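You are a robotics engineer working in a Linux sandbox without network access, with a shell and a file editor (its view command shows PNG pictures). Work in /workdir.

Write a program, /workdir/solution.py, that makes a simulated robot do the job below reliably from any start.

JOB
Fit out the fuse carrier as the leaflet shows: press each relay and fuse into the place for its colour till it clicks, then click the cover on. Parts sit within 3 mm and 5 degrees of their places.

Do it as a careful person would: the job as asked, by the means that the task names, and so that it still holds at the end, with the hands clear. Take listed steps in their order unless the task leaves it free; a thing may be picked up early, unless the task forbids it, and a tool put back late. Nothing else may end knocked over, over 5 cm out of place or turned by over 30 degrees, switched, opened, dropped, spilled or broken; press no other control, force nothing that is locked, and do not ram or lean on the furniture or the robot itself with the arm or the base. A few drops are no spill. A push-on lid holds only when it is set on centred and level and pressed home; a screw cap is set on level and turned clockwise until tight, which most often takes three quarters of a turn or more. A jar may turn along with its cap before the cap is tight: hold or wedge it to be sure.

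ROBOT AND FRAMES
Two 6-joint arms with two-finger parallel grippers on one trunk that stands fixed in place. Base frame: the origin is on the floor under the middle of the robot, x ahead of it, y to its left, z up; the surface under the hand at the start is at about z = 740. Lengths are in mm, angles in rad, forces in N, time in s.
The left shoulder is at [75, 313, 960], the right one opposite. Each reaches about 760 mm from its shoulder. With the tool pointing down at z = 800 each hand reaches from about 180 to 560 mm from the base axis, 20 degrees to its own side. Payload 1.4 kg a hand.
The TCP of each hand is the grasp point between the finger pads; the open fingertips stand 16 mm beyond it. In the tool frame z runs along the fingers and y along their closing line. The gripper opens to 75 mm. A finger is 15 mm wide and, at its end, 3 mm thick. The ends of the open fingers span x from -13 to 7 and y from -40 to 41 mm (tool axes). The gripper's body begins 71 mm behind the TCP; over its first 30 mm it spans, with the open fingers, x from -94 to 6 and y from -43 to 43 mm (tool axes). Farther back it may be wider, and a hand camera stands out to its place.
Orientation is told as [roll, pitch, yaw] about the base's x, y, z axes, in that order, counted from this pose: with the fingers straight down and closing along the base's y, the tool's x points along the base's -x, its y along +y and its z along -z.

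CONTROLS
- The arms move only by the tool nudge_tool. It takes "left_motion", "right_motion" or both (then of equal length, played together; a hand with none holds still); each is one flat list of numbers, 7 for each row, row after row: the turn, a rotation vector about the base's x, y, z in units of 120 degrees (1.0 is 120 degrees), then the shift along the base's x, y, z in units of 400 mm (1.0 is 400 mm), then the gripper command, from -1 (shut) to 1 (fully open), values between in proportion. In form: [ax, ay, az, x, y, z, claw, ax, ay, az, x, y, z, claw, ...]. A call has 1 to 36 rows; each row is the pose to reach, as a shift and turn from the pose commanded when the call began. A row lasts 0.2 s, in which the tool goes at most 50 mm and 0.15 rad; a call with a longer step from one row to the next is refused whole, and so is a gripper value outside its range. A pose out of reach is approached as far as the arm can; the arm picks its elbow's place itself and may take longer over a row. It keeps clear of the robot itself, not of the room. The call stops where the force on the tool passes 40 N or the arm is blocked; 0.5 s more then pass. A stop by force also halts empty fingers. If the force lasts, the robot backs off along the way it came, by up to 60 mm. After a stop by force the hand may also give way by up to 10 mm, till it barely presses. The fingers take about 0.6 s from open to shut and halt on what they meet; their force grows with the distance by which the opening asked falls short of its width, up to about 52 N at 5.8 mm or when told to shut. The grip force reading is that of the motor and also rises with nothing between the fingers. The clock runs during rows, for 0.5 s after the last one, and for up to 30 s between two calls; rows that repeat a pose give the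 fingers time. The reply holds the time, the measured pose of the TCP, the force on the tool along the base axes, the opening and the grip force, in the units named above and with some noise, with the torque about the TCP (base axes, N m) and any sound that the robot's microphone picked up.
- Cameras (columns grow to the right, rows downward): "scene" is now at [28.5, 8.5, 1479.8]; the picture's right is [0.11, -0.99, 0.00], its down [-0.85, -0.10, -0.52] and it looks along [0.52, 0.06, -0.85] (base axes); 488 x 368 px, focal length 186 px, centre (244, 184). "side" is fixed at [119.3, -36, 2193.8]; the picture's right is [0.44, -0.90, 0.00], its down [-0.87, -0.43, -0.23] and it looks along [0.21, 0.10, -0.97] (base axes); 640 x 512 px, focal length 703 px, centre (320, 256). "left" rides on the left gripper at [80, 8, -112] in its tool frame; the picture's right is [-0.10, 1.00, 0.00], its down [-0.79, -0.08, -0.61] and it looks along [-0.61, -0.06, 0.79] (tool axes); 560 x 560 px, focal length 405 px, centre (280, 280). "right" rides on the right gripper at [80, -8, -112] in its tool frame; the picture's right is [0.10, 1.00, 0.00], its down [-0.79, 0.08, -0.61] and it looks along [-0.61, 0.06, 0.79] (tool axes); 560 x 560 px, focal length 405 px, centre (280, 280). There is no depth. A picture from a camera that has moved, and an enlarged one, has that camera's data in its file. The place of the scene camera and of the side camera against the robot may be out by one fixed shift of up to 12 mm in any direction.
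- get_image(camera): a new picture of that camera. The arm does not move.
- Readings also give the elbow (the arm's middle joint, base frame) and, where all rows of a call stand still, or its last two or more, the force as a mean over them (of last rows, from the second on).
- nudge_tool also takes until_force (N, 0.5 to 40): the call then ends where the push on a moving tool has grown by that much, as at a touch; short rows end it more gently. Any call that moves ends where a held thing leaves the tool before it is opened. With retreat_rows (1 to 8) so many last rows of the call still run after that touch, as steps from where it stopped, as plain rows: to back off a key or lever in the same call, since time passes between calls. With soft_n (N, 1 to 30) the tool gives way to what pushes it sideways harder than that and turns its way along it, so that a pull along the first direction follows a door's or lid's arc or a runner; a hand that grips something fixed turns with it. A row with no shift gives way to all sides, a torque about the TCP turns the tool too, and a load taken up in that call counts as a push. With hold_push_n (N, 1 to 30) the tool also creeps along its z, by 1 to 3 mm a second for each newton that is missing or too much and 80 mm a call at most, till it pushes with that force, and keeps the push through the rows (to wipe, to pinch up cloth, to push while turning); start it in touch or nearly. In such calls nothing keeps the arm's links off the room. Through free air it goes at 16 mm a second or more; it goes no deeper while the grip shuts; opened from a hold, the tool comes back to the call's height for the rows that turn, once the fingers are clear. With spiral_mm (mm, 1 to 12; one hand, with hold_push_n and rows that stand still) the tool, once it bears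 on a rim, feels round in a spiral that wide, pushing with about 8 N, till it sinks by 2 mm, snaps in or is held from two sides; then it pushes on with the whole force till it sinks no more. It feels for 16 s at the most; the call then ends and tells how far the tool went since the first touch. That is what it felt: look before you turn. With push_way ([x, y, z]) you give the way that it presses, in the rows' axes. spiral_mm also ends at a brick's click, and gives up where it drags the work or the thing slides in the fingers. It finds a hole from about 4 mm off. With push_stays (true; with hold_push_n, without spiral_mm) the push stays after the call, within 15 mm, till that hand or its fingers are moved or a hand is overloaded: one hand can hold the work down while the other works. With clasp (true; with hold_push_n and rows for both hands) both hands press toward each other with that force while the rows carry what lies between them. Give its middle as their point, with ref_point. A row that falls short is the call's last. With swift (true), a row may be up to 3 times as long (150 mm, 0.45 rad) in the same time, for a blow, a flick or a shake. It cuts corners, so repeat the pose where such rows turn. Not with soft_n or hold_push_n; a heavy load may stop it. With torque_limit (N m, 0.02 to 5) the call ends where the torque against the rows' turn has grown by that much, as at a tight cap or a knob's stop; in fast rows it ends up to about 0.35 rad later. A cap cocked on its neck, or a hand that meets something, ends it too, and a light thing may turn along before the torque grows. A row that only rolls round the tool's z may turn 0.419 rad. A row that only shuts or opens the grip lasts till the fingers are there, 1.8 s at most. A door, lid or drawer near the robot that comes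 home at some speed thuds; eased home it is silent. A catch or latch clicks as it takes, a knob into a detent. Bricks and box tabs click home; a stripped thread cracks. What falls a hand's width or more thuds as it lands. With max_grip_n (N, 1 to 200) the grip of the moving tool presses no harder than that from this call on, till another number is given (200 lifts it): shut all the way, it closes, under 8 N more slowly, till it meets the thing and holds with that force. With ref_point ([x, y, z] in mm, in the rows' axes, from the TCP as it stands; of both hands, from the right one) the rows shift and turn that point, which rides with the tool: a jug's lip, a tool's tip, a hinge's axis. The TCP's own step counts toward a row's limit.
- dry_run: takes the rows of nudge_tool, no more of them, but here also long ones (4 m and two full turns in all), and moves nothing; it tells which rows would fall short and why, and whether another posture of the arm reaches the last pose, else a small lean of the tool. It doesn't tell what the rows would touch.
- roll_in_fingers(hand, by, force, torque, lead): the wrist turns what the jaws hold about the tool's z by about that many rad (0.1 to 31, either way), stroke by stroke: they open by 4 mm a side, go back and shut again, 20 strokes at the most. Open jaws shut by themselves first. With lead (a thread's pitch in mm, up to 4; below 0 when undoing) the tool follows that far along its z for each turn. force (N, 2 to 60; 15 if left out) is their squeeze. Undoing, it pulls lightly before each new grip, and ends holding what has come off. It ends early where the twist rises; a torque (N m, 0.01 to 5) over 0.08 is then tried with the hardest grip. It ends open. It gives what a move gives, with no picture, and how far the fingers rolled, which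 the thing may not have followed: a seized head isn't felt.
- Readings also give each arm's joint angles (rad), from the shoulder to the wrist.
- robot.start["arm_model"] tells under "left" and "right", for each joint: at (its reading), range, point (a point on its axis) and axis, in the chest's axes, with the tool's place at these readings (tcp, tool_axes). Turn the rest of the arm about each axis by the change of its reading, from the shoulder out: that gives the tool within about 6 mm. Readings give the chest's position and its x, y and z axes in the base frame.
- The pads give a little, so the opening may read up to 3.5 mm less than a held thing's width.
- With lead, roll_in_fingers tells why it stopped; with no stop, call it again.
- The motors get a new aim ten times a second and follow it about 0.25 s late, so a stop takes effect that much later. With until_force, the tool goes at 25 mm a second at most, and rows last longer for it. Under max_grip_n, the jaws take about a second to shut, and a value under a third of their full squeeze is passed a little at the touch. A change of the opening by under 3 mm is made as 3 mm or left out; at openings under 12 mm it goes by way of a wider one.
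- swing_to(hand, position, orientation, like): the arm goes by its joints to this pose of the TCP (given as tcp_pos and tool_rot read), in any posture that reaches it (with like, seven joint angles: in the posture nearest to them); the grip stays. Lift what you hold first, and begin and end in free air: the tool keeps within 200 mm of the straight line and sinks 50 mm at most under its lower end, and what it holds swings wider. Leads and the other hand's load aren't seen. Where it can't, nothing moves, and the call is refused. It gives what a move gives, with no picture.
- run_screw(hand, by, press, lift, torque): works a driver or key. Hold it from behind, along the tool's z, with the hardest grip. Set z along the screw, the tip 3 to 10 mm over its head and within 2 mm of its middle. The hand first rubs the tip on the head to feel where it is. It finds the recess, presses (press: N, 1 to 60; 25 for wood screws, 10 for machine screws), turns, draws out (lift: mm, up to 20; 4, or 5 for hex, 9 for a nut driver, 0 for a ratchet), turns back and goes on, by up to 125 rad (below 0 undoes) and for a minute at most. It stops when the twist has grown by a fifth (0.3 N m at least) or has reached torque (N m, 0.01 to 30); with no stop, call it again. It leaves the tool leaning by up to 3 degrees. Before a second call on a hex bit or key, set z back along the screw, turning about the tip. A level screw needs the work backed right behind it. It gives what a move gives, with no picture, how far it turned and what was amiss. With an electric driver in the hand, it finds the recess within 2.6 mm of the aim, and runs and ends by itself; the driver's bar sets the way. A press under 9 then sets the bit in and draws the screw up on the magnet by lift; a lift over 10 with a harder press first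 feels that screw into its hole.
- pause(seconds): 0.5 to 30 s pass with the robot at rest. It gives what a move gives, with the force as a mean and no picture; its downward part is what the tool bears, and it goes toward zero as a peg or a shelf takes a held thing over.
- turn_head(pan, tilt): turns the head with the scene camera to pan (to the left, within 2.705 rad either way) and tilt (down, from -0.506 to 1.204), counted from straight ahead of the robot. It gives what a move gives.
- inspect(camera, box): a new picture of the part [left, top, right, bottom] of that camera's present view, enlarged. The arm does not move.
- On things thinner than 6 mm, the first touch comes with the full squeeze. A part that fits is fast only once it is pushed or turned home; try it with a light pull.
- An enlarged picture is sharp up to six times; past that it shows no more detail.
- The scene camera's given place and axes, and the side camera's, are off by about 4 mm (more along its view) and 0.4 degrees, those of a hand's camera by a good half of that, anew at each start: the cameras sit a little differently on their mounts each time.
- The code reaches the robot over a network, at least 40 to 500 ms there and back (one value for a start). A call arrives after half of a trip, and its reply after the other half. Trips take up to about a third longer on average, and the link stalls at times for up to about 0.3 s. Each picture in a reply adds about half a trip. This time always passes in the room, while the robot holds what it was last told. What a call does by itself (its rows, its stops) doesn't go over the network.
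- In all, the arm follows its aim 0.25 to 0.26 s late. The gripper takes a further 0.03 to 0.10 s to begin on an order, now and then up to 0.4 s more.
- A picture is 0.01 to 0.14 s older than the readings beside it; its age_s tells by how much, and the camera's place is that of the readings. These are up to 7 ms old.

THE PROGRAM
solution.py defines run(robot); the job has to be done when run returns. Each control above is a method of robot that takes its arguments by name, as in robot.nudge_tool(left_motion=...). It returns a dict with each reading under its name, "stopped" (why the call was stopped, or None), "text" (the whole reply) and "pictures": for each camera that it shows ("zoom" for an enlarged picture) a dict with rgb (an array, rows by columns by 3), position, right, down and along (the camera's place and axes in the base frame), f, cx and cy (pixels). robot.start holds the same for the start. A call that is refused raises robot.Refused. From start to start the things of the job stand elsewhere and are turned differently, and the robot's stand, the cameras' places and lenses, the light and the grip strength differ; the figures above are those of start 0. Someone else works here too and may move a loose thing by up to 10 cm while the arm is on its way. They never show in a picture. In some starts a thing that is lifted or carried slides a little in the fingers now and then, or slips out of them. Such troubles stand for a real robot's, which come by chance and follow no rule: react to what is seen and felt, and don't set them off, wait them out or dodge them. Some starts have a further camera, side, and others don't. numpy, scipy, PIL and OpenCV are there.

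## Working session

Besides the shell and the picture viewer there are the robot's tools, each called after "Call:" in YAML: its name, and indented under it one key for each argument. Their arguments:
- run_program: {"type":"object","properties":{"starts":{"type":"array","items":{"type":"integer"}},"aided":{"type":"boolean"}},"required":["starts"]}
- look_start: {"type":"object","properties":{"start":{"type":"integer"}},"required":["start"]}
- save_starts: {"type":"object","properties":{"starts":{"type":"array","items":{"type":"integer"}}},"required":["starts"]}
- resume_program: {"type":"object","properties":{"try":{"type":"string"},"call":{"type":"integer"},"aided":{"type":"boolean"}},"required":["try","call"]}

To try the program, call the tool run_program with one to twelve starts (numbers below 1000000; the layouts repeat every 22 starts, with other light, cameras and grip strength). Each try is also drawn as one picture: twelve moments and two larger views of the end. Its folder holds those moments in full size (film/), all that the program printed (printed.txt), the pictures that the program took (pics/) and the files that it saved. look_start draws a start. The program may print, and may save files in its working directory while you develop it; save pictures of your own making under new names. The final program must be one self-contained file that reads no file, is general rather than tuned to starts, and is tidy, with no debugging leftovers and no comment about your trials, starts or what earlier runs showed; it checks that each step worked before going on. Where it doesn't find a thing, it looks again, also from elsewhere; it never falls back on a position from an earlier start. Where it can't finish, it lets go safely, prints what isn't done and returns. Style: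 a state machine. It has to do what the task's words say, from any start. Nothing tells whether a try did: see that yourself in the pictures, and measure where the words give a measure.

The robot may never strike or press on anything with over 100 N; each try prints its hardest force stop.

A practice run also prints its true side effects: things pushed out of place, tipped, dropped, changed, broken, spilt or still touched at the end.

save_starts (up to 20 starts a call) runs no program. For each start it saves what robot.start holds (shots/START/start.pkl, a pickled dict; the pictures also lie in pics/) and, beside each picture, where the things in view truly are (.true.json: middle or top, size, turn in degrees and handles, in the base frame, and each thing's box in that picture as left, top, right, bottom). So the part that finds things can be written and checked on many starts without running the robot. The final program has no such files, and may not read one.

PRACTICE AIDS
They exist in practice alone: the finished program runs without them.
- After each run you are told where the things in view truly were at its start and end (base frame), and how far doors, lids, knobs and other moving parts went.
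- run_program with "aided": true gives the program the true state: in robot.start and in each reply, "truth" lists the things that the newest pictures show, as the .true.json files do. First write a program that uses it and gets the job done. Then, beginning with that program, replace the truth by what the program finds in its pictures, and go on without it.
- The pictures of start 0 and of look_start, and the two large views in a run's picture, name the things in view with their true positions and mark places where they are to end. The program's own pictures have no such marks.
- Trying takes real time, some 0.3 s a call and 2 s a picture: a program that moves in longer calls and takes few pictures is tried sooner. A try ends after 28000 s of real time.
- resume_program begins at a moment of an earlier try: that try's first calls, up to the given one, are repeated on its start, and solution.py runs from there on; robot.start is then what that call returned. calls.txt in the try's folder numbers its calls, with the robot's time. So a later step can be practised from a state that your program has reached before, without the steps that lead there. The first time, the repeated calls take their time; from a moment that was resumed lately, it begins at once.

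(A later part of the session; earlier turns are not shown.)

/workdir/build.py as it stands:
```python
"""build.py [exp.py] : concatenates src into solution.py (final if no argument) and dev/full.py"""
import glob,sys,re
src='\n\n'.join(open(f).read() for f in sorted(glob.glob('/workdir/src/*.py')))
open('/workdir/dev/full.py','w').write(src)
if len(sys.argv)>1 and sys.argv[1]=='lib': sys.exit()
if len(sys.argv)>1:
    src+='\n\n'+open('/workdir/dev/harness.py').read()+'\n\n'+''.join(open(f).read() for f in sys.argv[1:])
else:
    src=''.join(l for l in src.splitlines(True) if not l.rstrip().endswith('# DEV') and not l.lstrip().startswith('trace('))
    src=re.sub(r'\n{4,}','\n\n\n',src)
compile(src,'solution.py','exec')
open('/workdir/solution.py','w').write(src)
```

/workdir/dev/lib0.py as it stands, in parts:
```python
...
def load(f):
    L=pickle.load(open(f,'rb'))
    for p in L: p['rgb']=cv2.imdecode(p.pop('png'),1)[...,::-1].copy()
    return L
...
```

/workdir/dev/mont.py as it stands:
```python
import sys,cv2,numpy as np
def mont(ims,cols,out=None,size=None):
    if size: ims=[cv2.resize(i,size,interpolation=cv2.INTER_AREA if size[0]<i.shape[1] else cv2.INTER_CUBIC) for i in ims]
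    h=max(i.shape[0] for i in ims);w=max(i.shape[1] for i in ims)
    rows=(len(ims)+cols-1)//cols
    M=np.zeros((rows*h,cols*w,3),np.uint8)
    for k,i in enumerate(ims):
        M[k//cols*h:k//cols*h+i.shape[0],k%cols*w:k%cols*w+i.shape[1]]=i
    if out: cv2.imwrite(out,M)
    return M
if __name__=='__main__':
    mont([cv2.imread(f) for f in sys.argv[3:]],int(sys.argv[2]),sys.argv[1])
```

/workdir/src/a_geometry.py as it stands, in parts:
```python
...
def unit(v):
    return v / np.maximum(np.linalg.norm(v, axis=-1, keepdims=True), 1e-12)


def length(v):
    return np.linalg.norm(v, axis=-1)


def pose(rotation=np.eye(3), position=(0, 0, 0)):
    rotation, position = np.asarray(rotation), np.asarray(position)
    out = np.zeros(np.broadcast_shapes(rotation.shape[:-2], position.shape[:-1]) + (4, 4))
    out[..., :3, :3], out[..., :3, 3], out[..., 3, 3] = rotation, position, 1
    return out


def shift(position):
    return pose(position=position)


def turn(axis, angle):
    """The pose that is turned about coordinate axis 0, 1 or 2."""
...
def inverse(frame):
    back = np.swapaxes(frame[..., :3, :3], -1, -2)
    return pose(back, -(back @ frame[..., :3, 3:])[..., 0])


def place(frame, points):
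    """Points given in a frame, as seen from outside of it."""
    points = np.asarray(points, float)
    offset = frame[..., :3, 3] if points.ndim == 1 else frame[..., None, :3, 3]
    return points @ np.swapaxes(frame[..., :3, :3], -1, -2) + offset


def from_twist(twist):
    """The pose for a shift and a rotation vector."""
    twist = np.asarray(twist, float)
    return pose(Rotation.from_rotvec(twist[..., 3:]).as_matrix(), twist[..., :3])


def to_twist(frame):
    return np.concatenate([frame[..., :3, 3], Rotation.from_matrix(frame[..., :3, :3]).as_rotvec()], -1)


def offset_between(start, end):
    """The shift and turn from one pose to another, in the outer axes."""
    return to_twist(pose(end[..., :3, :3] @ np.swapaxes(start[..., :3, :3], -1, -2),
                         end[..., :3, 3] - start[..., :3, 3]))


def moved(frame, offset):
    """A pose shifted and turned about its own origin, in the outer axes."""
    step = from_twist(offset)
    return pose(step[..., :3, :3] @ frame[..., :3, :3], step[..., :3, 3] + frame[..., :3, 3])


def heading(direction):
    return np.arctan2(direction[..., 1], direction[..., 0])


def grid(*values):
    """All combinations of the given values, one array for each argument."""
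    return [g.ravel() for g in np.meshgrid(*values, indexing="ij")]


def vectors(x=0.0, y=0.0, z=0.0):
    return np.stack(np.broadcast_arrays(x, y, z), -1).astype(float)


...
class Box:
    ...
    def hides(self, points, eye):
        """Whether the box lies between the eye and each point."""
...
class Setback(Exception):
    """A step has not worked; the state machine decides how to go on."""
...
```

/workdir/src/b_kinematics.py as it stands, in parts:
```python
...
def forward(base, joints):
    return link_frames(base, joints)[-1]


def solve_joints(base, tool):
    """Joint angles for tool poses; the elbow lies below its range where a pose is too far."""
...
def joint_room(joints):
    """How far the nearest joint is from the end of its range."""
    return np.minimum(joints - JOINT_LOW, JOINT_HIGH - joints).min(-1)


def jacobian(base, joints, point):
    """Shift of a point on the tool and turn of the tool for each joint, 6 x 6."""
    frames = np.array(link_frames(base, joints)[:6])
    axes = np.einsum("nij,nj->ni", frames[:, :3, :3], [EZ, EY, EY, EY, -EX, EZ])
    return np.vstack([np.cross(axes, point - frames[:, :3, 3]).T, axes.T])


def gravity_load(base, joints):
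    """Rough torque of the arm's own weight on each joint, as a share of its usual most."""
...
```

```bash
cd /workdir; cat > src/c_vision.py <<'E'
# ---------------------------------------------------------------- pictures

@dataclass
class View:
    """A picture with its camera's data. The frame is the camera's calibrated pose."""
    camera: str
    rgb: np.ndarray
    focal: float
    centre: np.ndarray
    frame: np.ndarray
    free: np.ndarray = None   # 1 where the robot doesn't block the picture

    @property
    def eye(self):
        return self.frame[:3, 3]

    @property
    def size(self):
        return np.array(self.rgb.shape[1::-1])

    def pixels(self, points):
        local = (points - self.eye) @ self.frame[:3, :3]
        return local[..., :2] / np.maximum(local[..., 2:], 1) * self.focal + self.centre

    def rays(self, pixels):
        flat = (np.asarray(pixels) - self.centre) / self.focal
        return unit(vectors(flat[..., 0], flat[..., 1], 1) @ self.frame[:3, :3].T)

    def on_level(self, pixels, height):
        rays = self.rays(pixels)
        return self.eye + rays * (height - self.eye[2]) / np.minimum(rays[..., 2:], -1e-3)

    def scale(self, point):
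        """Pixels to the mm at a point."""
        return self.focal / max((point - self.eye) @ self.frame[:3, 2], 1)

    def shows(self, pixels):
        inside = ((pixels > 1) & (pixels < self.size - 2)).all(-1)
        return inside if self.free is None else inside & (sample(self.free, pixels) > 0)


def sample(image, pixels):
    """An image's values between its pixels."""
    count = int(np.prod(pixels.shape[:-1]))
    spots = np.zeros((count // 512 + 1, 512, 2), np.float32)
    spots.reshape(-1, 2)[:count] = np.clip(pixels.reshape(-1, 2), -9, 9000)
    values = cv2.remap(image, spots, None, cv2.INTER_LINEAR, borderMode=cv2.BORDER_REPLICATE)
    return values.reshape((-1,) + image.shape[2:])[:count].reshape(pixels.shape[:-1] + image.shape[2:])


def blur(image, sigma):
    return cv2.GaussianBlur(image.astype(np.float32), (0, 0), sigma)


def across(view, points, directions):
    """Pixels of points on lines, and the unit normals of those lines in the picture."""
    pixels = view.pixels(points)
    along = unit(view.pixels(points + directions) - pixels)
    return pixels, along[..., ::-1] * (1, -1)


@dataclass
class Matches:
    """Model points, each with the line in a picture on which it was found."""
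    view: View
    points: np.ndarray
    pixels: np.ndarray
    normals: np.ndarray
    weights: np.ndarray

    def misses(self, frames):
        gaps = ((self.view.pixels(place(frames, self.points)) - self.pixels) * self.normals).sum(-1)
        return gaps / self.view.scale(frames.reshape(-1, 4, 4)[0, :3, 3])


PROBE = np.array([0.05, 0.05, 0.05, 1e-3, 1e-3, 1e-3])


def fit_pose(frame, matches, tolerance, expected, spread):
    """Robustly fit a pose to matches, held near an expected pose by a 6 x 6 spread."""
    hold = np.linalg.inv(spread)
    weights = np.concatenate([m.weights for m in matches])
    for _ in range(3):
        frames = moved(frame, np.vstack([np.zeros(6), np.diag(PROBE)]))
        misses = np.hstack([m.misses(frames) for m in matches]) / tolerance
        trust = np.sqrt(weights) / (1 + misses[0] ** 2)
        errors = np.hstack([misses * trust, offset_between(expected, frames) @ hold.T])
        slopes = (errors[1:] - errors[0]).T
        frame = moved(frame, -np.linalg.lstsq(slopes, errors[0], rcond=None)[0] * PROBE)
    return frame


def spread_of(shifts, turns, axes=np.eye(4)):
    """How far a pose may be off along and about the axes of a frame."""
    out = np.zeros((6, 6))
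    out[:3, :3], out[3:, 3:] = axes[:3, :3] * shifts, axes[:3, :3] * turns
    return out


def find_fingertips(pictures, view, mount, width):
    """The point midway between the open fingertips, in the hand camera's frame."""
    light = np.percentile([p.mean(-1) for p in pictures], 80, axis=0).astype(np.float32)
    model = View(view.camera, view.rgb, view.focal, view.centre, mount)
    tips = FINGER_CORNER + np.outer((-1, 1), EY) * (width / 2 + 1.5)
    rays = []
    for pixel in model.pixels(tips):
        columns, rows = np.meshgrid(np.arange(-32, 32, 0.25), np.arange(-30, 40, 0.25))
        spots = pixel + np.stack([columns, rows], -1)
        patch = sample(light, spots)
        labels = cv2.connectedComponents((patch < np.percentile(patch, [5, 70]).mean()).astype(np.uint8))[1]
        finger = labels == np.bincount(labels[-1], minlength=2)[1:].argmax() + 1
        top = np.argmax(finger.sum(1) >= 12)
        end = slice(top + 8, top + 24)
        rays.append(model.rays([spots[end][finger[end]][:, 0].mean(), spots[top, 0, 1]]))
    ranges = np.linalg.lstsq(np.column_stack([-rays[0], rays[1]]), tips[1] - tips[0], rcond=None)[0]
    middle = model.eye + ranges @ rays / 2
    skew = length(ranges[1] * rays[1] - ranges[0] * rays[0] - (tips[1] - tips[0]))
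    if not (skew < 1.5 and length(middle - FINGER_CORNER) < 18):
        return None
    return place(inverse(mount), middle)
E
cat > src/d_carrier.py <<'E'
# ------------------------------------------------------------- the carrier
# Its frame lies in the middle of its top, x from F1 to F8 and y toward the relays.

CARRIER_HEIGHT = 34.0
CARRIER_HALF = np.array([125.0, 58.5])
RELAY_PLACES = vectors(56 * (np.arange(4) - 1.5), 26.5)
FUSE_PLACES = vectors(28 * (np.arange(8) - 3.5), -26.5)


def printed_strokes():
    """The straight white strokes on the carrier: x0, y0, x1, y1 and width."""
    def outline(x, y):
        return [(-x, -y, x, -y, 0.8), (-x, y, x, y, 0.8), (-x, -y, -x, y, 0.8), (x, -y, x, y, 0.8)]

    letter_k = [(-6.15, 16.6, -6.15, 25.2, 1.8)]
    letter_f = [(-5.74, -28.5, -5.74, -20.0, 1.8), (-4.7, -20.2, -0.3, -20.2, 1.4), (-4.7, -24.2, -0.5, -24.2, 1.4)]
    marks = [(RELAY_PLACES, outline(15.8, 12.8) + letter_k), (FUSE_PLACES, outline(5.33, 15.35) + letter_f)]
    return np.vstack([np.array(strokes) + (x, y, x, y, 0) for places, strokes in marks for x, y, _ in places])


def print_samples():
    """Points along the strokes, with each stroke's direction and width."""
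    rows = []
    for x0, y0, x1, y1, width in printed_strokes():
        start, run = vectors(x0, y0), vectors(x1 - x0, y1 - y0)
        count = max(1, int(length(run) / 2.5))
        rows += [np.r_[start + run * (i + 0.5) / count, unit(run), width] for i in range(count)]
    rows = np.array(rows)
    return rows[:, :3], rows[:, 3:6], rows[:, 6]


def print_template():
    """The carrier's top at one pixel to the mm."""
    image = np.zeros((112 * 4, 244 * 4), np.float32)
    for x0, y0, x1, y1, width in np.round((printed_strokes() + (122, 56, 122, 56, 0)) * 4).astype(int):
        cv2.line(image, (x0, y0), (x1, y1), 1, width)
    return blur(cv2.resize(image, (244, 112), interpolation=cv2.INTER_AREA), 1.3)


PRINT_POINTS, PRINT_DIRECTIONS, PRINT_WIDTHS = print_samples()
PRINT_TEMPLATE = print_template()


def match_carrier(view, frame, reach, yaws, scales):
    """Slide the print over the picture near a guess; gives a better guess and a score."""
    half = np.array([122, 56]) + reach
    x, y = np.meshgrid(*(np.arange(-h, h, 0.5) + 0.25 for h in half))
    pixels = view.pixels(place(frame, vectors(x, y)))
    white = np.log(sample(view.rgb.min(-1).astype(np.float32), pixels) + 20)
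    ground = cv2.morphologyEx(white, cv2.MORPH_OPEN, np.ones((9, 9)))
    seen = view.shows(pixels)
    if seen.mean() < 0.05:
        return frame, 0.0
    pale = (ground > np.percentile(ground[seen], 20) + 0.45) & seen
    layers = np.dstack([(white - ground) * seen * ~pale, seen, pale]).astype(np.float32)
    layers = blur(cv2.resize(layers, tuple(2 * half), interpolation=cv2.INTER_AREA), 1)
    template = PRINT_TEMPLATE - PRINT_TEMPLATE.mean()
    ones = np.ones_like(template)
    best = (-np.inf, None, None)
    for yaw, scale in itertools.product(yaws, scales):
        linear = turn(2, yaw)[:2, :2] * scale
        warp = np.column_stack([linear, half - 0.5 - linear @ (half - 0.5)])
        ridges, shown, outside = cv2.split(cv2.warpAffine(
            layers, warp, tuple(2 * half), flags=cv2.INTER_LINEAR | cv2.WARP_INVERSE_MAP))
        agreement, energy, expected, overhang = (
            cv2.matchTemplate(a, b, cv2.TM_CCORR)
            for a, b in ((ridges, template), (ridges ** 2, ones), (shown, template ** 2), (outside, ones)))
        score = agreement / np.sqrt((energy + 5) * (expected + 20)) - overhang / ones.size
        _, top, _, corner = cv2.minMaxLoc(score)
        if top > best[0]:
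            best = (top, linear, linear @ (np.array(corner) - reach))
    points = PRINT_POINTS[::5]
    found = view.pixels(place(frame, vectors(*(points[:, :2] @ best[1].T + best[2]).T)))

    def errors(twist):
        return np.r_[(view.pixels(place(frame @ from_twist(twist), points)) - found).ravel(), twist[3:5] * 150]

    return frame @ from_twist(least_squares(errors, np.zeros(6)).x), best[0]


def match_print(view, frame, reach, hidden):
    """Look for each printed stroke up to `reach` mm to either side of where it should be."""
    steps = np.arange(-reach - 2, reach + 2.01, 0.1)
    sideways = np.cross(PRINT_DIRECTIONS, EZ)
    pixels = view.pixels(place(frame, PRINT_POINTS[:, None] + steps[:, None] * sideways[:, None]))
    profile = cv2.GaussianBlur(sample(view.rgb.min(-1).astype(np.float32), pixels), (21, 1), 3.5)
    flanks = np.where(PRINT_WIDTHS[:, None] > 1, np.maximum(profile[:, 2:-38], profile[:, 38:-2]),
                      np.maximum(profile[:, 8:-32], profile[:, 32:-8]))
    ridge = profile[:, 20:-20] - flanks
    peak, rows = ridge.argmax(1), np.arange(len(ridge))
    height = ridge[rows, peak]
    good = view.shows(pixels).all(1) & ~hidden & (height > 8) & (peak > 0) & (peak < ridge.shape[1] - 1)
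    window = np.arange(-15, 16)
    crest = profile[rows[:, None], peak[:, None] + 20 + window] - (profile[rows, peak + 20] - 0.6 * height)[:, None]
    crest = np.maximum(crest, 1e-6)
    offsets = steps[peak + 20] + 0.1 * (crest @ window) / crest.sum(1)
    found, normals = across(view, place(frame, PRINT_POINTS + offsets[:, None] * sideways),
                            PRINT_DIRECTIONS @ frame[:3, :3].T)
    return Matches(view, PRINT_POINTS[good], found[good], normals[good], np.ones(good.sum()))


def fit_carrier(view, frame, spread, blockers=(), reaches=(4, 4, 3, 2, 1.5, 1)):
    """The carrier's exact pose from its print, or None where the print doesn't bear it out."""
    expected = frame
    hidden = np.zeros(len(PRINT_POINTS), bool)
    for box in blockers:
        hidden |= box.hides(place(frame, PRINT_POINTS), view.eye)
    for reach in reaches:
        matches = match_print(view, frame, reach, hidden)
        if len(matches.points) < 25:
            return None
        frame = fit_pose(frame, [matches], 0.35 * reach, expected, spread)
    close = (np.abs(matches.misses(frame)) < 0.3).sum()
    visible = (view.shows(view.pixels(place(frame, PRINT_POINTS))) & ~hidden).sum()
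    trace("  carrier", view.camera, close, visible, offset_between(expected, frame) / [1, 1, 1, DEG, DEG, DEG])
    return frame if close >= max(25, 0.5 * visible) else None


def carrier_guesses(view, table):
    """Poses of the places that are as large and as dark as the carrier's top, best first."""
    x, y = np.meshgrid(np.arange(100, 900, 4.0), np.arange(-640, 640, 4.0))
    grey = np.log(sample(view.rgb.mean(-1).astype(np.float32), view.pixels(vectors(x, y, table + CARRIER_HEIGHT))) + 20)
    offsets = vectors(*np.meshgrid(np.arange(-200, 201, 4.0), np.arange(-200, 201, 4.0)))
    yaws = np.arange(-180, 0, 3) * DEG
    scores = []
    for yaw in yaws:
        u, v = np.moveaxis(place(turn(2, -yaw), offsets)[..., :2], -1, 0)
        top = (abs(u) < 125) & (abs(v) < 60)
        rims = [(abs(u) < 125) & (abs(v - s * 82) < 20) for s in (-1, 1)]
        rims += [(abs(u - s * 155) < 28) & (abs(v) < 60) for s in (-1, 1)]
        contrasts = [cv2.filter2D(grey, -1, rim / rim.sum() - top / top.sum()) for rim in rims]
        scores.append(np.mean(contrasts, 0) + 0.5 * np.min(contrasts, 0))
    scores = np.array(scores)
    for _ in range(3):
        k, row, column = np.unravel_index(scores.argmax(), scores.shape)
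        yield shift((x[row, column], y[row, column], table + CARRIER_HEIGHT)) @ turn(2, yaws[k])
        scores[:, np.hypot(x - x[row, column], y - y[row, column]) < 40] = -np.inf
E
cat > src/h_robot.py <<'E'
# --------------------------------------------------------------- the robot

FULL_OPENING = 75.0
FINGER_CORNER = np.array([7.0, 0.0, 15.0])   # the fingertip's corner on the camera's side
ROW_SHIFT, ROW_TURN, MOST_ROWS = 45.0, 0.135, 36
ROW_UNITS = np.array([400.0] * 3 + [120 * DEG] * 3)
# Prior spread of what is calibrated: joint offsets, sag, play and the camera's seat.
ARM_PRIOR = np.array([[0.02, 0.02, 0.02, 0.05, 0.06, 0.06],
                      [1e-5, 0.01, 0.01, 0.01, 0.005, 1e-5],
                      [0.002, 0.001, 0.001, 0.002, 0.003, 0.003],
                      [2.0, 2.0, 5.0, 0.004, 0.004, 0.004]])


def camera_pose(picture):
    axes = np.column_stack([picture["right"], picture["down"], picture["along"]])
    return pose(Rotation.from_matrix(axes).as_matrix(), picture["position"])


class Arm:
    """One arm's latest readings, and what calibration says about its true pose."""

    def __init__(self, name, start):
        self.name = name
        chest = pose(np.transpose(start["chest axes"]), start["chest position"])
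        axis, shoulder = place(chest, start["arm_model"][name]["point"][:2])
        self.base = np.array([axis[0], axis[1], shoulder[2]])
        self.errors = np.zeros_like(ARM_PRIOR)
        self.friction = np.array([0.004, 0.012, 0.010, 0.007, 0.006, 0.006])
        self.slack = np.zeros(6)   # by how much the joints' aim leads their readings
        self.drift = np.zeros(6)   # the way that each joint last went, from -1 to 1
        self.joints = None
        self.read(start)
        self.opening = self.width
        self.drawn_mount = inverse(forward(self.base, self.joints)) @ camera_pose(start["pictures"][name])
        self.part = None           # what the hand holds
        self.hold = None           # and its pose in the tool frame

    def read(self, reply):
        turned = pose(Rotation.from_euler("xyz", reply[self.name + "_tool_rot"]).as_matrix())
        self.note_pose(shift(reply[self.name + "_tcp_pos"]) @ turned @ POINTING_DOWN)
        self.width = reply[self.name + "_width"]
        self.force = np.array(reply[self.name + "_contact_force"])
        self.torque = np.array(reply[self.name + "_ft_torque"]) * 1000

    def note_pose(self, reading):
        joints = solve_joints(self.base, reading)
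        if self.joints is not None:
            self.drift = np.clip(self.drift + (joints - self.joints) / 0.002, -1, 1)
            self.slack = self.slack - (joints - self.joints)
        self.joints = joints

    def misreading(self, joints, drift=0.0):
        return self.errors[0] + self.errors[1] * gravity_load(self.base, joints) + self.errors[2] * drift

    def tool_at(self, joints, drift=0.0):
        return forward(self.base, joints + self.misreading(joints, drift))

    def joints_for(self, tool):
        """The readings at which the tool truly has this pose."""
        joints = solve_joints(self.base, tool)
        return joints - self.misreading(joints - self.errors[0])

    @property
    def tool(self):
        return self.tool_at(self.joints, self.drift)

    @property
    def mount(self):
        return self.drawn_mount @ from_twist(self.errors[3])


class Rig:
    """The robot's controls, in terms of joint paths and calibrated pictures."""

    def __init__(self, robot):
        self.robot = robot
        self.arms = [Arm(name, robot.start) for name in ("left", "right")]
        self.lenses = dict(robot.start["pictures"])
        self.head_error = np.eye(4)
        self.reply = robot.start
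        self.clicks = 0

    def other(self, arm):
        return self.arms[arm is self.arms[0]]

    def call(self, control, **arguments):
        try:
            reply = getattr(self.robot, control)(**arguments)
        except self.robot.Refused as refusal:
            raise Setback(f"{control} was refused: {refusal}") from refusal
        if "left_tcp_pos" in reply:
            self.reply = reply
            for arm in self.arms:
                arm.read(reply)
        self.clicks += "click" in reply["text"]
        return reply

    # Pictures

    def lens(self, camera, frame=None):
        """A camera's whole field of view, as it stands or at a given pose, without a new picture."""
        picture = self.lenses[camera]
        if frame is None:
            arm = next((a for a in self.arms if a.name == camera), None)
            frame = arm.tool @ arm.mount if arm else camera_pose(picture) @ self.head_error
        return View(camera, picture["rgb"], picture["f"], np.array([picture["cx"], picture["cy"]]) - 0.5, frame)

    def look(self, camera, points=None):
        """A new picture, enlarged as far as still shows the given points."""
        if points is None:
            reply = self.call("get_image", camera=camera)
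        else:
            lens = self.lens(camera)
            pixels = np.clip(lens.pixels(points), 0, lens.size)
            size = lens.size * np.clip((np.ptp(pixels, axis=0) / lens.size).max(), 1 / 6, 1)
            corner = np.clip((pixels.min(0) + pixels.max(0) - size) / 2, 0, lens.size - size)
            reply = self.call("inspect", camera=camera, box=[round(v) for v in np.r_[corner, corner + size]])
        picture = reply["pictures"].get("zoom") or reply["pictures"][camera]
        view = View(camera, np.ascontiguousarray(picture["rgb"]), picture["f"],
                    np.array([picture["cx"], picture["cy"]]) - 0.5, camera_pose(picture) @ self.head_error)
        for arm in self.arms:
            if arm.name == camera:
                arm.note_pose(camera_pose(picture) @ inverse(arm.drawn_mount))
                view.frame = arm.tool @ arm.mount
        trace("view", view, self)
        return view

    def turn_head(self, pan, tilt):
        self.call("turn_head", pan=float(pan), tilt=float(tilt))
        self.call("pause", seconds=0.5)
        self.lenses["scene"] = self.call("get_image", camera="scene")["pictures"]["scene"]

    # Motion

    def send(self, arm, aims, **options):
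        """Aim the joints at each of these in turn; tells why the arm stopped, if it did."""
        rows, last = [], arm.joints + arm.slack
        for aim in aims:
            for count in itertools.count(1):
                part = np.linspace(last, aim, count + 1)
                tools = forward(arm.base, part)
                steps = offset_between(tools[:-1], tools[1:])
                if length(steps[:, :3]).max() < ROW_SHIFT and length(steps[:, 3:]).max() < ROW_TURN:
                    break
            rows.extend(part[1:])
            last = aim
        for first in range(0, len(rows), MOST_ROWS):
            batch = np.array(rows[first:first + MOST_ROWS])
            offsets = offset_between(forward(arm.base, arm.joints + arm.slack), forward(arm.base, batch)) / ROW_UNITS
            claw = np.full(len(batch), np.clip(2 * arm.opening / FULL_OPENING - 1, -1, 1))
            motion = np.column_stack([offsets[:, 3:], offsets[:, :3], claw]).ravel().tolist()
            stopped = self.call("nudge_tool", **{arm.name + "_motion": motion}, **options)["stopped"]
            arm.slack = batch[-1] - arm.joints
            if stopped:
                trace("  stopped", arm.name, stopped)
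                levers = jacobian(arm.base, arm.joints, forward(arm.base, arm.joints)[:3, 3])
                arm.slack = -levers.T @ np.r_[arm.force, arm.torque] / STIFFNESS
                return stopped
        return None

    def follow(self, arm, path, **options):
        """Go through free air along a joint path, leading each joint by what its friction takes."""
        path = np.atleast_2d(path)
        steps = np.diff(np.vstack([arm.joints, path]), axis=0)
        lead = arm.friction * np.clip(steps / 0.002, -1, 1)
        stopped = self.send(arm, path + lead, **options)
        if not stopped:
            lag = arm.slack * np.sign(steps[-1])
            arm.friction += 0.15 * (np.abs(steps[-1]) > 0.004) * (np.clip(lag, 0, 0.04) - arm.friction)
            arm.slack = np.clip(arm.slack, -1.5 * arm.friction - 0.004, 1.5 * arm.friction + 0.004)
        return stopped

    def set_opening(self, arm, opening, **options):
        arm.opening = opening
        return self.send(arm, [arm.joints + arm.slack], **options)
E
cat > src/i_calibration.py <<'E'
# ------------------------------------------------------------- calibration

class Calibration:
    """Fits both arms' errors and the carrier's pose to all sightings of the carrier."""

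    SIGHTING_SPREAD = np.array([0.6, 0.6, 0.6, 0.003, 0.003, 0.003])
    CARRIER_SPREAD = np.array([15.0, 15.0, 3.0, 0.03])

    def __init__(self, arms, carrier):
        self.arms = arms
        self.first_guess = self.carrier = carrier
        self.correction = np.zeros(4)
        self.sightings = {arm.name: [] for arm in arms}
        self.fingertips = {}

    def add(self, arm, view, carrier):
        self.sightings[arm.name].append((arm.joints, arm.drift, inverse(view.frame) @ carrier))

    def carrier_at(self, correction):
        x, y, z, yaw = correction * self.CARRIER_SPREAD
        return self.first_guess @ shift((x, y, z)) @ turn(2, yaw)

    def solve(self):
        data = {}
        for arm in self.arms:
            if self.sightings[arm.name]:
                joints, drifts, seen = map(np.array, zip(*self.sightings[arm.name]))
                data[arm.name] = joints, gravity_load(arm.base, joints), drifts, seen

        def residuals(unknowns):
            back = inverse(self.carrier_at(unknowns[:4]))
            out = [unknowns]
            for arm, (offset, sag, play, seat) in zip(self.arms, unknowns[4:].reshape(2, 4, 6) * ARM_PRIOR):
                mount = arm.drawn_mount @ from_twist(seat)
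                if arm.name in data:
                    joints, loads, drifts, seen = data[arm.name]
                    tools = forward(arm.base, joints + offset + sag * loads + play * drifts)
                    misses = (to_twist(back @ tools @ mount @ seen) / self.SIGHTING_SPREAD).ravel()
                    out.append(misses / (1 + (misses / 8) ** 2) ** 0.25)
                if arm.name in self.fingertips:
                    out.append((place(mount, self.fingertips[arm.name]) - FINGER_CORNER) / 0.25)
            return np.concatenate(out)

        start = np.concatenate([self.correction] + [(arm.errors / ARM_PRIOR).ravel() for arm in self.arms])
        unknowns = least_squares(residuals, start, method="lm", xtol=1e-3, ftol=1e-3).x
        self.correction = unknowns[:4]
        self.carrier = self.carrier_at(self.correction)
        for arm, errors in zip(self.arms, unknowns[4:].reshape(2, 4, 6)):
            arm.errors = errors * ARM_PRIOR
E
cat > dev/harness.py <<'E'
import pickle as _pk, time as _time, os as _os
np.set_printoptions(precision=2, suppress=True, linewidth=250)
_LOG = open('log.txt', 'w'); _N = [0]; _T0 = _time.time(); _CALLS = [0]; _TRUTH = [None]
_os.makedirs('views', exist_ok=True)
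def trace(*w):
    if w and isinstance(w[0], str) and w[0] == 'view':
        v, rig = w[1:]; _N[0] += 1; v.n = _N[0]
        d = dict(v.__dict__); d['rgb'] = cv2.imencode('.png', v.rgb[..., ::-1], [cv2.IMWRITE_PNG_COMPRESSION, 1])[1]
        if v.free is not None: d['free'] = cv2.imencode('.png', v.free)[1]
        d['arms'] = {a.name: dict(joints=a.joints, drift=a.drift, tool=a.tool, width=a.width, hold=a.hold, mount=a.mount) for a in rig.arms}
        d['truth'] = _TRUTH[0]; d['call'] = _CALLS[0]
        _pk.dump(d, open(f'views/{_N[0]:04d}.pkl', 'wb')); return
    s = ' '.join(f'{x:.2f}' if isinstance(x, (float, np.floating)) else ' '.join(str(x).split()) if isinstance(x, np.ndarray) else str(x) for x in w)
    print(f'c{_CALLS[0]} v{_N[0]} {_time.time()-_T0:.0f}s {s}', file=_LOG, flush=True)
_call = Rig.call
def _logged(self, control, **k):
    _CALLS[0] += 1
    r = _call(self, control, **k)
    _TRUTH[0] = r.get('truth', _TRUTH[0])
    x = [l for l in r['text'].split('\n') if not l.startswith(('left_', 'right_', 't:', 'chest', 'head', 'right joints', 'left joints', 'stopped in'))]
    if x and control not in ('inspect', 'get_image'): trace('  TEXT', ' | '.join(x)[:300])
    return r
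Rig.call = _logged
E
cat > dev/x1.py <<'E'
def basic(robot, N=12):
    rig = Rig(robot)
    for arm in rig.arms:
        s = np.sign(arm.base[1])
        rig.follow(arm, [[s*1.1, -0.1, 1.9, 1.3, 0, 0]])
    rig.turn_head(0, 1.0)
    view = rig.look('scene', vectors(*grid((250, 800), (-450, 450)), 770))
    C = None
    for g in carrier_guesses(view, 740):
        v = rig.look('scene', place(g, vectors(*grid((-170, 170), (-100, 100)))))
        T, sc = max((match_carrier(v, g @ turn(2, f), 35, np.arange(-8, 9, 2)*DEG, (.98, 1, 1.02)) for f in (0, np.pi)), key=lambda a: a[1])
        trace('guess', g[:3, 3], sc, offset_between(g, T))
        C = fit_carrier(v, T, spread_of(20, .02))
        if C is not None: break
    seen = inverse(v.frame) @ C; head = v.frame
    p = v.on_level(v.pixels(C[:3, 3]), 740+CARRIER_HEIGHT)
    cal = Calibration(rig.arms, shift(p) @ turn(2, heading(C[:3, 0])))
    rng = np.random.default_rng(0)
    for arm in rig.arms:
        pics = []; k = 0
        while k < N:
            az = heading(cal.carrier[:3, 3]-arm.base)
            R = turn(2, az+rng.uniform(-1.9, 1.9)*min(k/3, 1)) @ turn(1, rng.uniform(-.6, .6)) @ turn(0, rng.uniform(-.5, .5)) @ POINTING_DOWN
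            d = R[:3, :3] @ unit(np.array([-.33, 0, .95])); dist = rng.uniform(220, 360) if k else 380
            tool = shift(cal.carrier[:3, 3]-d*dist-R[:3, :3] @ arm.mount[:3, 3]) @ R
            q = arm.joints_for(tool)
            if joint_room(q) < .05 or tool[2, 3] < 850 or tool[0, 3] > 540: continue
            k += 1
            rig.follow(arm, q); e = arm.joints-q
            v = rig.look(arm.name); pics.append(v.rgb)
            wide = len(cal.sightings[arm.name]) < 1
            T, sc = match_carrier(v, cal.carrier, 50 if wide else 20, np.arange(-10, 11, 2)*DEG if wide else np.arange(-4, 5, 2)*DEG, (.92, .96, 1, 1.04, 1.08) if wide else (.97, 1, 1.03))
            trace('match', sc, e*1000, arm.friction*1000)
            T = fit_carrier(v, T, spread_of(30, .2))
            if T is not None: cal.add(arm, v, T); cal.solve()
        tip = find_fingertips(pics, v, arm.drawn_mount, arm.width)
        trace('tip', place(arm.drawn_mount, tip), place(arm.mount, tip))
        cal.fingertips[arm.name] = tip; cal.solve()
        trace(arm.errors[0]/DEG, arm.errors[1]/DEG, arm.errors[2]/DEG, arm.errors[3], cal.carrier[:3, 3])
        rig.follow(arm, [[np.sign(arm.base[1])*1.1, -0.1, 1.9, 1.3, 0, 0]])
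    rig.head_error = inverse(head) @ cal.carrier @ inverse(seen); trace('head', to_twist(rig.head_error)/[1,1,1,DEG,DEG,DEG])
    _pk.dump((cal.sightings, cal.fingertips, cal.carrier, {a.name: (a.drawn_mount, a.errors) for a in rig.arms}), open('cal.pkl', 'wb'))
    return rig, cal
E
cat > dev/x2.py <<'E'
def run(robot):
    rig, cal = basic(robot, 20)
    rng = np.random.default_rng(1)
    for arm in rig.arms:
        for k in range(6):
            tool = shift(cal.carrier[:3, 3]+[rng.uniform(-30, 10), np.sign(arm.base[1])*rng.uniform(30, 90), 60]) @ turn(1, -.5) @ POINTING_DOWN
            q = arm.joints_for(tool); E = []
            if joint_room(q) < .1: continue
            for i in range(6):
                rig.follow(arm, q); E.append(offset_between(arm.tool_at(arm.joints), tool)[:3])
            trace('settle', q[2], length(np.array(E)), np.array(E)[1:].std(0), arm.friction*1000)
        rig.follow(arm, [[np.sign(arm.base[1])*1.1, -0.1, 1.9, 1.3, 0, 0]])
    for x in (150, 500):
        for y in (-700, -230, 240):
            rig.look('scene', vectors(*grid((x, x+370), (y, y+480)), 740))
E
python3 build.py dev/x1.py dev/x2.py
```

```text
(no output)
```

Call:
run_program:
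  starts: [8,14,3]
  aided: true

```text
start 8: the program crashed; ended at 10 s after 9 calls; force stops 0; side effects: none; picture: runs/008_start8/film.png
truly, at the start (base frame, mm): blade fuse middle [540.0, 125.0, 744.0], turned 178.0 degrees; blade fuse middle [706.0, 217.0, 744.0], turned -25.0 degrees; blade fuse middle [700.0, 147.0, 744.0], turned -33.0 degrees; blade fuse middle [425.0, 263.0, 744.0], turned 113.0 degrees; blade fuse middle [389.0, -24.0, 744.0], turned -162.0 degrees; blade fuse middle [523.0, 377.0, 744.0], turned 121.0 degrees; blade fuse middle [638.0, -15.0, 747.0], turned -8.0 degrees; blade fuse middle [432.0, 53.0, 744.0], turned -114.0 degrees; relay middle [401.0, -171.0, 752.0], turned -160.0 degrees; relay middle [360.0, -422.0, 752.0], turned -127.0 degrees; relay middle [480.0, -212.0, 755.0], turned -135.0 degrees; relay middle [529.0, -498.0, 752.0], turned 177.0 degrees; fuse cover middle [649.0, -355.0, 773.0], turned -7.0 degrees; relay rack middle [442.0, -337.0, 750.0], turned -98.0 degrees; fuse rack middle [559.0, 222.0, 750.0], turned -98.0 degrees
truly, at the end (base frame, mm): blade fuse middle [540.0, 125.0, 744.0], turned 178.0 degrees; blade fuse middle [706.0, 217.0, 744.0], turned -25.0 degrees; blade fuse middle [700.0, 147.0, 744.0], turned -33.0 degrees; blade fuse middle [425.0, 263.0, 744.0], turned 113.0 degrees; blade fuse middle [389.0, -24.0, 744.0], turned -162.0 degrees; blade fuse middle [523.0, 377.0, 744.0], turned 121.0 degrees; blade fuse middle [638.0, -15.0, 747.0], turned -8.0 degrees; blade fuse middle [432.0, 53.0, 744.0], turned -114.0 degrees; relay middle [401.0, -171.0, 752.0], turned -160.0 degrees; relay middle [360.0, -422.0, 752.0], turned -127.0 degrees; relay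 middle [480.0, -212.0, 755.0], turned -135.0 degrees; relay middle [529.0, -498.0, 752.0], turned 177.0 degrees; fuse cover middle [649.0, -355.0, 773.0], turned -7.0 degrees; relay rack middle [442.0, -337.0, 750.0], turned -98.0 degrees
Traceback (most recent call last):
  File "solution.py", line 765, in run
    rig, cal = basic(robot, 20)
               ~~~~~^^^^^^^^^^^
  File "solution.py", line 735, in basic
    seen = inverse(v.frame) @ C; head = v.frame
           ~~~~~~~~~~~~~~~~~^~~
ValueError: matmul: Input operand 1 does not have enough dimensions (has 0, gufunc core with signature (n?,k),(k,m?)->(n?,m?) requires 1)

start 14: the program crashed; ended at 12 s after 9 calls; force stops 0; side effects: none; picture: runs/008_start14/film.png
truly, at the start (base frame, mm): blade fuse middle [554.0, 31.0, 744.0], turned -145.0 degrees; blade fuse middle [338.0, 9.0, 744.0], turned -41.0 degrees; blade fuse middle [610.0, -202.0, 744.0], turned 40.0 degrees; blade fuse middle [319.0, -117.0, 744.0], turned -154.0 degrees; blade fuse middle [677.0, 52.0, 744.0], turned -36.0 degrees; blade fuse middle [608.0, -24.0, 748.0], turned -11.0 degrees; blade fuse middle [426.0, 176.0, 744.0], turned 134.0 degrees; blade fuse middle [368.0, 86.0, 744.0], turned -78.0 degrees; relay middle [670.0, -389.0, 752.0], turned 174.0 degrees; relay middle [307.0, -401.0, 752.0], turned -6.0 degrees; relay middle [623.0, -537.0, 752.0], turned 61.0 degrees; relay middle [300.0, -205.0, 752.0], turned -15.0 degrees; fuse cover middle [489.0, -456.0, 773.0], turned -98.0 degrees; relay rack middle [383.0, -420.0, 750.0], turned -101.0 degrees; fuse rack middle [531.0, 136.0, 750.0], turned -101.0 degrees
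truly, at the end (base frame, mm): blade fuse middle [554.0, 31.0, 744.0], turned -145.0 degrees; blade fuse middle [338.0, 9.0, 744.0], turned -41.0 degrees; blade fuse middle [610.0, -202.0, 744.0], turned 40.0 degrees; blade fuse middle [319.0, -117.0, 744.0], turned -154.0 degrees; blade fuse middle [677.0, 52.0, 744.0], turned -36.0 degrees; blade fuse middle [608.0, -24.0, 748.0], turned -11.0 degrees; blade fuse middle [426.0, 176.0, 744.0], turned 134.0 degrees; blade fuse middle [368.0, 86.0, 744.0], turned -78.0 degrees; relay middle [670.0, -389.0, 752.0], turned 174.0 degrees; relay middle [307.0, -401.0, 752.0], turned -6.0 degrees; relay middle [623.0, -537.0, 752.0], turned 61.0 degrees; relay middle [300.0, -205.0, 752.0], turned -15.0 degrees; fuse cover middle [489.0, -456.0, 773.0], turned -98.0 degrees; relay rack middle [383.0, -420.0, 750.0], turned -101.0 degrees
Traceback (most recent call last):
  File "solution.py", line 765, in run
    rig, cal = basic(robot, 20)
               ~~~~~^^^^^^^^^^^
  File "solution.py", line 735, in basic
    seen = inverse(v.frame) @ C; head = v.frame
           ~~~~~~~~~~~~~~~~~^~~
ValueError: matmul: Input operand 1 does not have enough dimensions (has 0, gufunc core with signature (n?,k),(k,m?)->(n?,m?) requires 1)

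start 3: the program crashed; ended at 12 s after 9 calls; force stops 0; side effects: none; picture: runs/008_start3/film.png
truly, at the start (base frame, mm): blade fuse middle [366.0, 216.0, 747.0], turned -167.0 degrees; blade fuse middle [261.0, 152.0, 744.0], turned -121.0 degrees; blade fuse middle [550.0, 166.0, 748.0], turned 13.0 degrees; blade fuse middle [289.0, 394.0, 744.0], turned -10.0 degrees; blade fuse middle [348.0, 154.0, 744.0], turned 86.0 degrees; blade fuse middle [295.0, 253.0, 744.0], turned 172.0 degrees; blade fuse middle [559.0, 278.0, 744.0], turned 20.0 degrees; blade fuse middle [498.0, 494.0, 744.0], turned -55.0 degrees; relay middle [320.0, -3.0, 752.0], turned -71.0 degrees; relay middle [392.0, -215.0, 752.0], turned 170.0 degrees; relay middle [751.0, -75.0, 752.0], turned 108.0 degrees; relay middle [319.0, 84.0, 752.0], turned 72.0 degrees; fuse cover middle [692.0, -224.0, 773.0], turned 173.0 degrees; fuse rack middle [390.0, 385.0, 750.0], turned -77.0 degrees; relay rack middle [479.0, -179.0, 750.0], turned -77.0 degrees; leaflet middle [752.0, 238.0, 873.0], turned -83.0 degrees
truly, at the end (base frame, mm): blade fuse middle [366.0, 216.0, 747.0], turned -167.0 degrees; blade fuse middle [261.0, 152.0, 744.0], turned -121.0 degrees; blade fuse middle [550.0, 166.0, 748.0], turned 13.0 degrees; blade fuse middle [289.0, 394.0, 744.0], turned -10.0 degrees; blade fuse middle [348.0, 154.0, 744.0], turned 86.0 degrees; blade fuse middle [295.0, 253.0, 744.0], turned 172.0 degrees; blade fuse middle [559.0, 278.0, 744.0], turned 20.0 degrees; blade fuse middle [498.0, 494.0, 744.0], turned -55.0 degrees; relay middle [320.0, -3.0, 752.0], turned -71.0 degrees; relay middle [392.0, -215.0, 752.0], turned 170.0 degrees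; relay middle [751.0, -75.0, 752.0], turned 108.0 degrees; relay middle [319.0, 84.0, 752.0], turned 72.0 degrees; fuse cover middle [692.0, -224.0, 773.0], turned 173.0 degrees; fuse rack middle [390.0, 385.0, 750.0], turned -77.0 degrees
Traceback (most recent call last):
  File "solution.py", line 765, in run
    rig, cal = basic(robot, 20)
               ~~~~~^^^^^^^^^^^
  File "solution.py", line 735, in basic
    seen = inverse(v.frame) @ C; head = v.frame
           ~~~~~~~~~~~~~~~~~^~~
ValueError: matmul: Input operand 1 does not have enough dimensions (has 0, gufunc core with signature (n?,k),(k,m?)->(n?,m?) requires 1)
```

```bash
cd /workdir; cat runs/008_start8/log.txt; cat > dev/off.py <<'E'
import sys,pickle,glob,time; sys.path.insert(0,'/workdir/dev')
import full
from full import *
from mont import mont
np.set_printoptions(precision=2,suppress=True,linewidth=200)
def verbose(on=True): full.trace=(lambda *a: print(*a) if a[0]!='view' else None) if on else (lambda *a:None)
def lv(run,n):
    d=pickle.load(open(f'/workdir/runs/{run}/views/{n:04d}.pkl','rb'))
    v=View(d['camera'],cv2.imdecode(d['rgb'],1)[...,::-1].copy(),d['focal'],d['centre'],d['frame'],None if d['free'] is None else cv2.imdecode(d['free'],0))
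    for k in d:
        if k not in ('rgb','free'): setattr(v,k,d[k])
    return v
def nv(run): return len(glob.glob(f'/workdir/runs/{run}/views/*.pkl'))
def bgr(v,g=.7): return (255*(v.rgb[...,::-1]/255.)**g).astype(np.uint8)
def dots(im,uv,c=(0,0,255),r=1):
    for u in np.reshape(uv,(-1,2)):
        if abs(u).max()<5000: cv2.circle(im,tuple(int(round(x*16)) for x in u),int(r*16),c,-1,cv2.LINE_AA,4)
    return im
def label(im,t): cv2.putText(im,str(t),(4,18),0,.6,(255,0,255),2); return im
D6=np.array([1,1,1,DEG,DEG,DEG])
E
cd dev; python3 - <<'E'
from off import *
verbose()
v0=lv('008_start8',1);v=lv('008_start8',2)
g=next(carrier_guesses(v0,740))
for f in (0,np.pi):
    T,sc=match_carrier(v,g@turn(2,f),35,np.arange(-8,9,2)*DEG,(.98,1,1.02)); print(sc,offset_between(g@turn(2,f),T)/D6)
    fit_carrier(v,T,spread_of(20,.02))
mont([bgr(v0),dots(bgr(v),v.pixels(place(g,PRINT_POINTS)))],2,'../v/m1.png')
E
```

```text
c7 v2 5s guess [ 100. -524. 774.] -0.52 [-18.73 47.79 13.87 -0. -0. -0.1 ]
c8 v3 6s guess [ 100. -564. 774.] 0.09 [44.85 17.77 13.87 -0. -0. -0.14]
c9 v4 7s guess [ 100. -640. 774.] 0.06 [12.17 45.81 13.87 0. 0. -0.14]
-0.5153565406799316 [-18.73  47.79  13.87  -0.    -0.    -6.  ]
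-0.5508528351783752 [-23.64  49.89  13.87   0.     0.     6.  ]
```

View /workdir/v/m1.png

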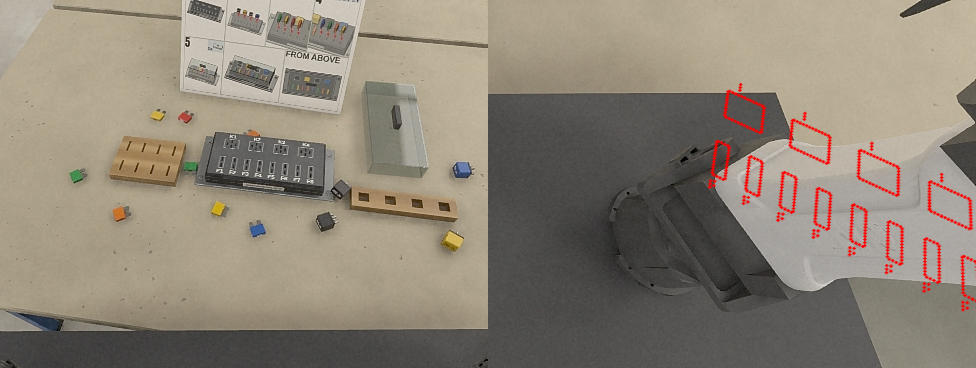

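```bash
cd /workdir; python3 - <<'E'
import re
f='src/d_carrier.py';s=open(f).read()
s=s.replace("""np.arange(100, 900, 4.0), np.arange(-640, 640, 4.0))
    grey = np.log(sample(view.rgb.mean(-1).astype(np.float32), view.pixels(vectors(x, y, table + CARRIER_HEIGHT))) + 20)
""","""np.arange(200, 900, 4.0), np.arange(-640, 640, 4.0))
    pixels = view.pixels(vectors(x, y, table + CARRIER_HEIGHT))
    grey = np.log(sample(view.rgb.mean(-1).astype(np.float32), pixels) + 20)
    grey = np.where(view.shows(pixels), grey, np.median(grey))
""").replace("np.mean(contrasts, 0) + 0.5 * np.min(contrasts, 0)","np.mean(contrasts, 0) + np.min(contrasts, 0)")
open(f,'w').write(s)
E
cat > dev/rep.py <<'E'
import glob
def rep(a,b,n=1):
    hits=[(f,open(f).read()) for f in glob.glob('/workdir/src/*.py')]; hits=[(f,s) for f,s in hits if a in s]
    c=sum(s.count(a) for f,s in hits)
    assert c==n or (n==0 and c>0),(c,a)
    for f,s in hits: open(f,'w').write(s.replace(a,b))
def redef(name,new):
    """replace a whole def/class (by its header text) with new text"""
    hits=[]
    for f in glob.glob('/workdir/src/*.py'):
        L=open(f).read().split('\n')
        hits+=[(f,L,i) for i,l in enumerate(L) if l.lstrip().startswith(name)]
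    assert len(hits)==1,(name,len(hits))
    f,L,i=hits[0]; ind=len(L[i])-len(L[i].lstrip()); j=i+1
    while j<len(L) and (not L[j].strip() or len(L[j])-len(L[j].lstrip())>ind): j+=1
    while not L[j-1].strip(): j-=1
    if not new.strip():
        while not L[i-1].strip(): i-=1
    open(f,'w').write('\n'.join(L[:i]+(new.strip('\n').split('\n') if new.strip() else [])+L[j:]))
E
python3 build.py dev/x1.py dev/x2.py; cd dev; python3 - <<'E'
from off import *
for s in (8,14,3):
    v0=lv(f'008_start{s}',1); g=next(carrier_guesses(v0,740)); print(g[:3,3],heading(g[:3,0])/DEG)
    for f in (0,np.pi):
        T,sc=match_carrier(v0,g@turn(2,f),35,np.arange(-8,9,2)*DEG,(.98,1,1.02)); print(sc,offset_between(g@turn(2,f),T)/D6)
    verbose(); fit_carrier(v0,g,spread_of(20,.02))
E
```

```text
[896. -12. 774.] -180.0
-0.42140644788742065 [  5.04 -37.19  13.87  -0.    -0.    -8.  ]
-0.42799630761146545 [  7.56 -26.44  13.87  -0.     0.    -8.  ]
[ 492. -120.  774.] -102.0
0.5180141925811768 [ 13.42 -21.85  13.87  -0.    -0.    -0.  ]
0.20378437638282776 [-37.45 -11.03  13.87   0.    -0.     0.  ]
  carrier scene 25 484 [-5.43  0.86 11.54 -0.43  0.78  0.11]
[452. 136. 774.] -78.0
0.4545706510543823 [18.48 -8.23 13.87 -0.   -0.   -0.  ]
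0.15381544828414917 [-31.8  -19.87  13.87  -0.    -0.     2.  ]
  carrier scene 44 484 [-6.9  -3.18 12.11 -1.03  0.43  0.01]
```

Call:
run_program:
  starts: [8]
  aided: true

```text
start 8: the program ran to its end; ended at 202 s after 171 calls; force stops 0; side effects: none; picture: runs/009_start8/film.png
truly, at the start (base frame, mm): blade fuse middle [540.0, 125.0, 744.0], turned 178.0 degrees; blade fuse middle [706.0, 217.0, 744.0], turned -25.0 degrees; blade fuse middle [700.0, 147.0, 744.0], turned -33.0 degrees; blade fuse middle [425.0, 263.0, 744.0], turned 113.0 degrees; blade fuse middle [389.0, -24.0, 744.0], turned -162.0 degrees; blade fuse middle [523.0, 377.0, 744.0], turned 121.0 degrees; blade fuse middle [638.0, -15.0, 747.0], turned -8.0 degrees; blade fuse middle [432.0, 53.0, 744.0], turned -114.0 degrees; relay middle [401.0, -171.0, 752.0], turned -160.0 degrees; relay middle [360.0, -422.0, 752.0], turned -127.0 degrees; relay middle [480.0, -212.0, 755.0], turned -135.0 degrees; relay middle [529.0, -498.0, 752.0], turned 177.0 degrees; fuse cover middle [649.0, -355.0, 773.0], turned -7.0 degrees; relay rack middle [442.0, -337.0, 750.0], turned -98.0 degrees; fuse rack middle [559.0, 222.0, 750.0], turned -98.0 degrees
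truly, at the end (base frame, mm): blade fuse middle [540.0, 125.0, 744.0], turned 178.0 degrees; blade fuse middle [706.0, 217.0, 744.0], turned -25.0 degrees; blade fuse middle [700.0, 147.0, 744.0], turned -33.0 degrees; blade fuse middle [425.0, 263.0, 744.0], turned 113.0 degrees; blade fuse middle [389.0, -24.0, 744.0], turned -162.0 degrees; blade fuse middle [523.0, 377.0, 744.0], turned 121.0 degrees; blade fuse middle [638.0, -15.0, 747.0], turned -8.0 degrees; blade fuse middle [432.0, 53.0, 744.0], turned -114.0 degrees; relay middle [401.0, -171.0, 752.0], turned -160.0 degrees; relay middle [360.0, -422.0, 752.0], turned -127.0 degrees; relay middle [480.0, -212.0, 755.0], turned -135.0 degrees; relay middle [529.0, -498.0, 752.0], turned 177.0 degrees; fuse cover middle [649.0, -355.0, 773.0], turned -7.0 degrees; relay rack middle [442.0, -337.0, 750.0], turned -98.0 degrees
```

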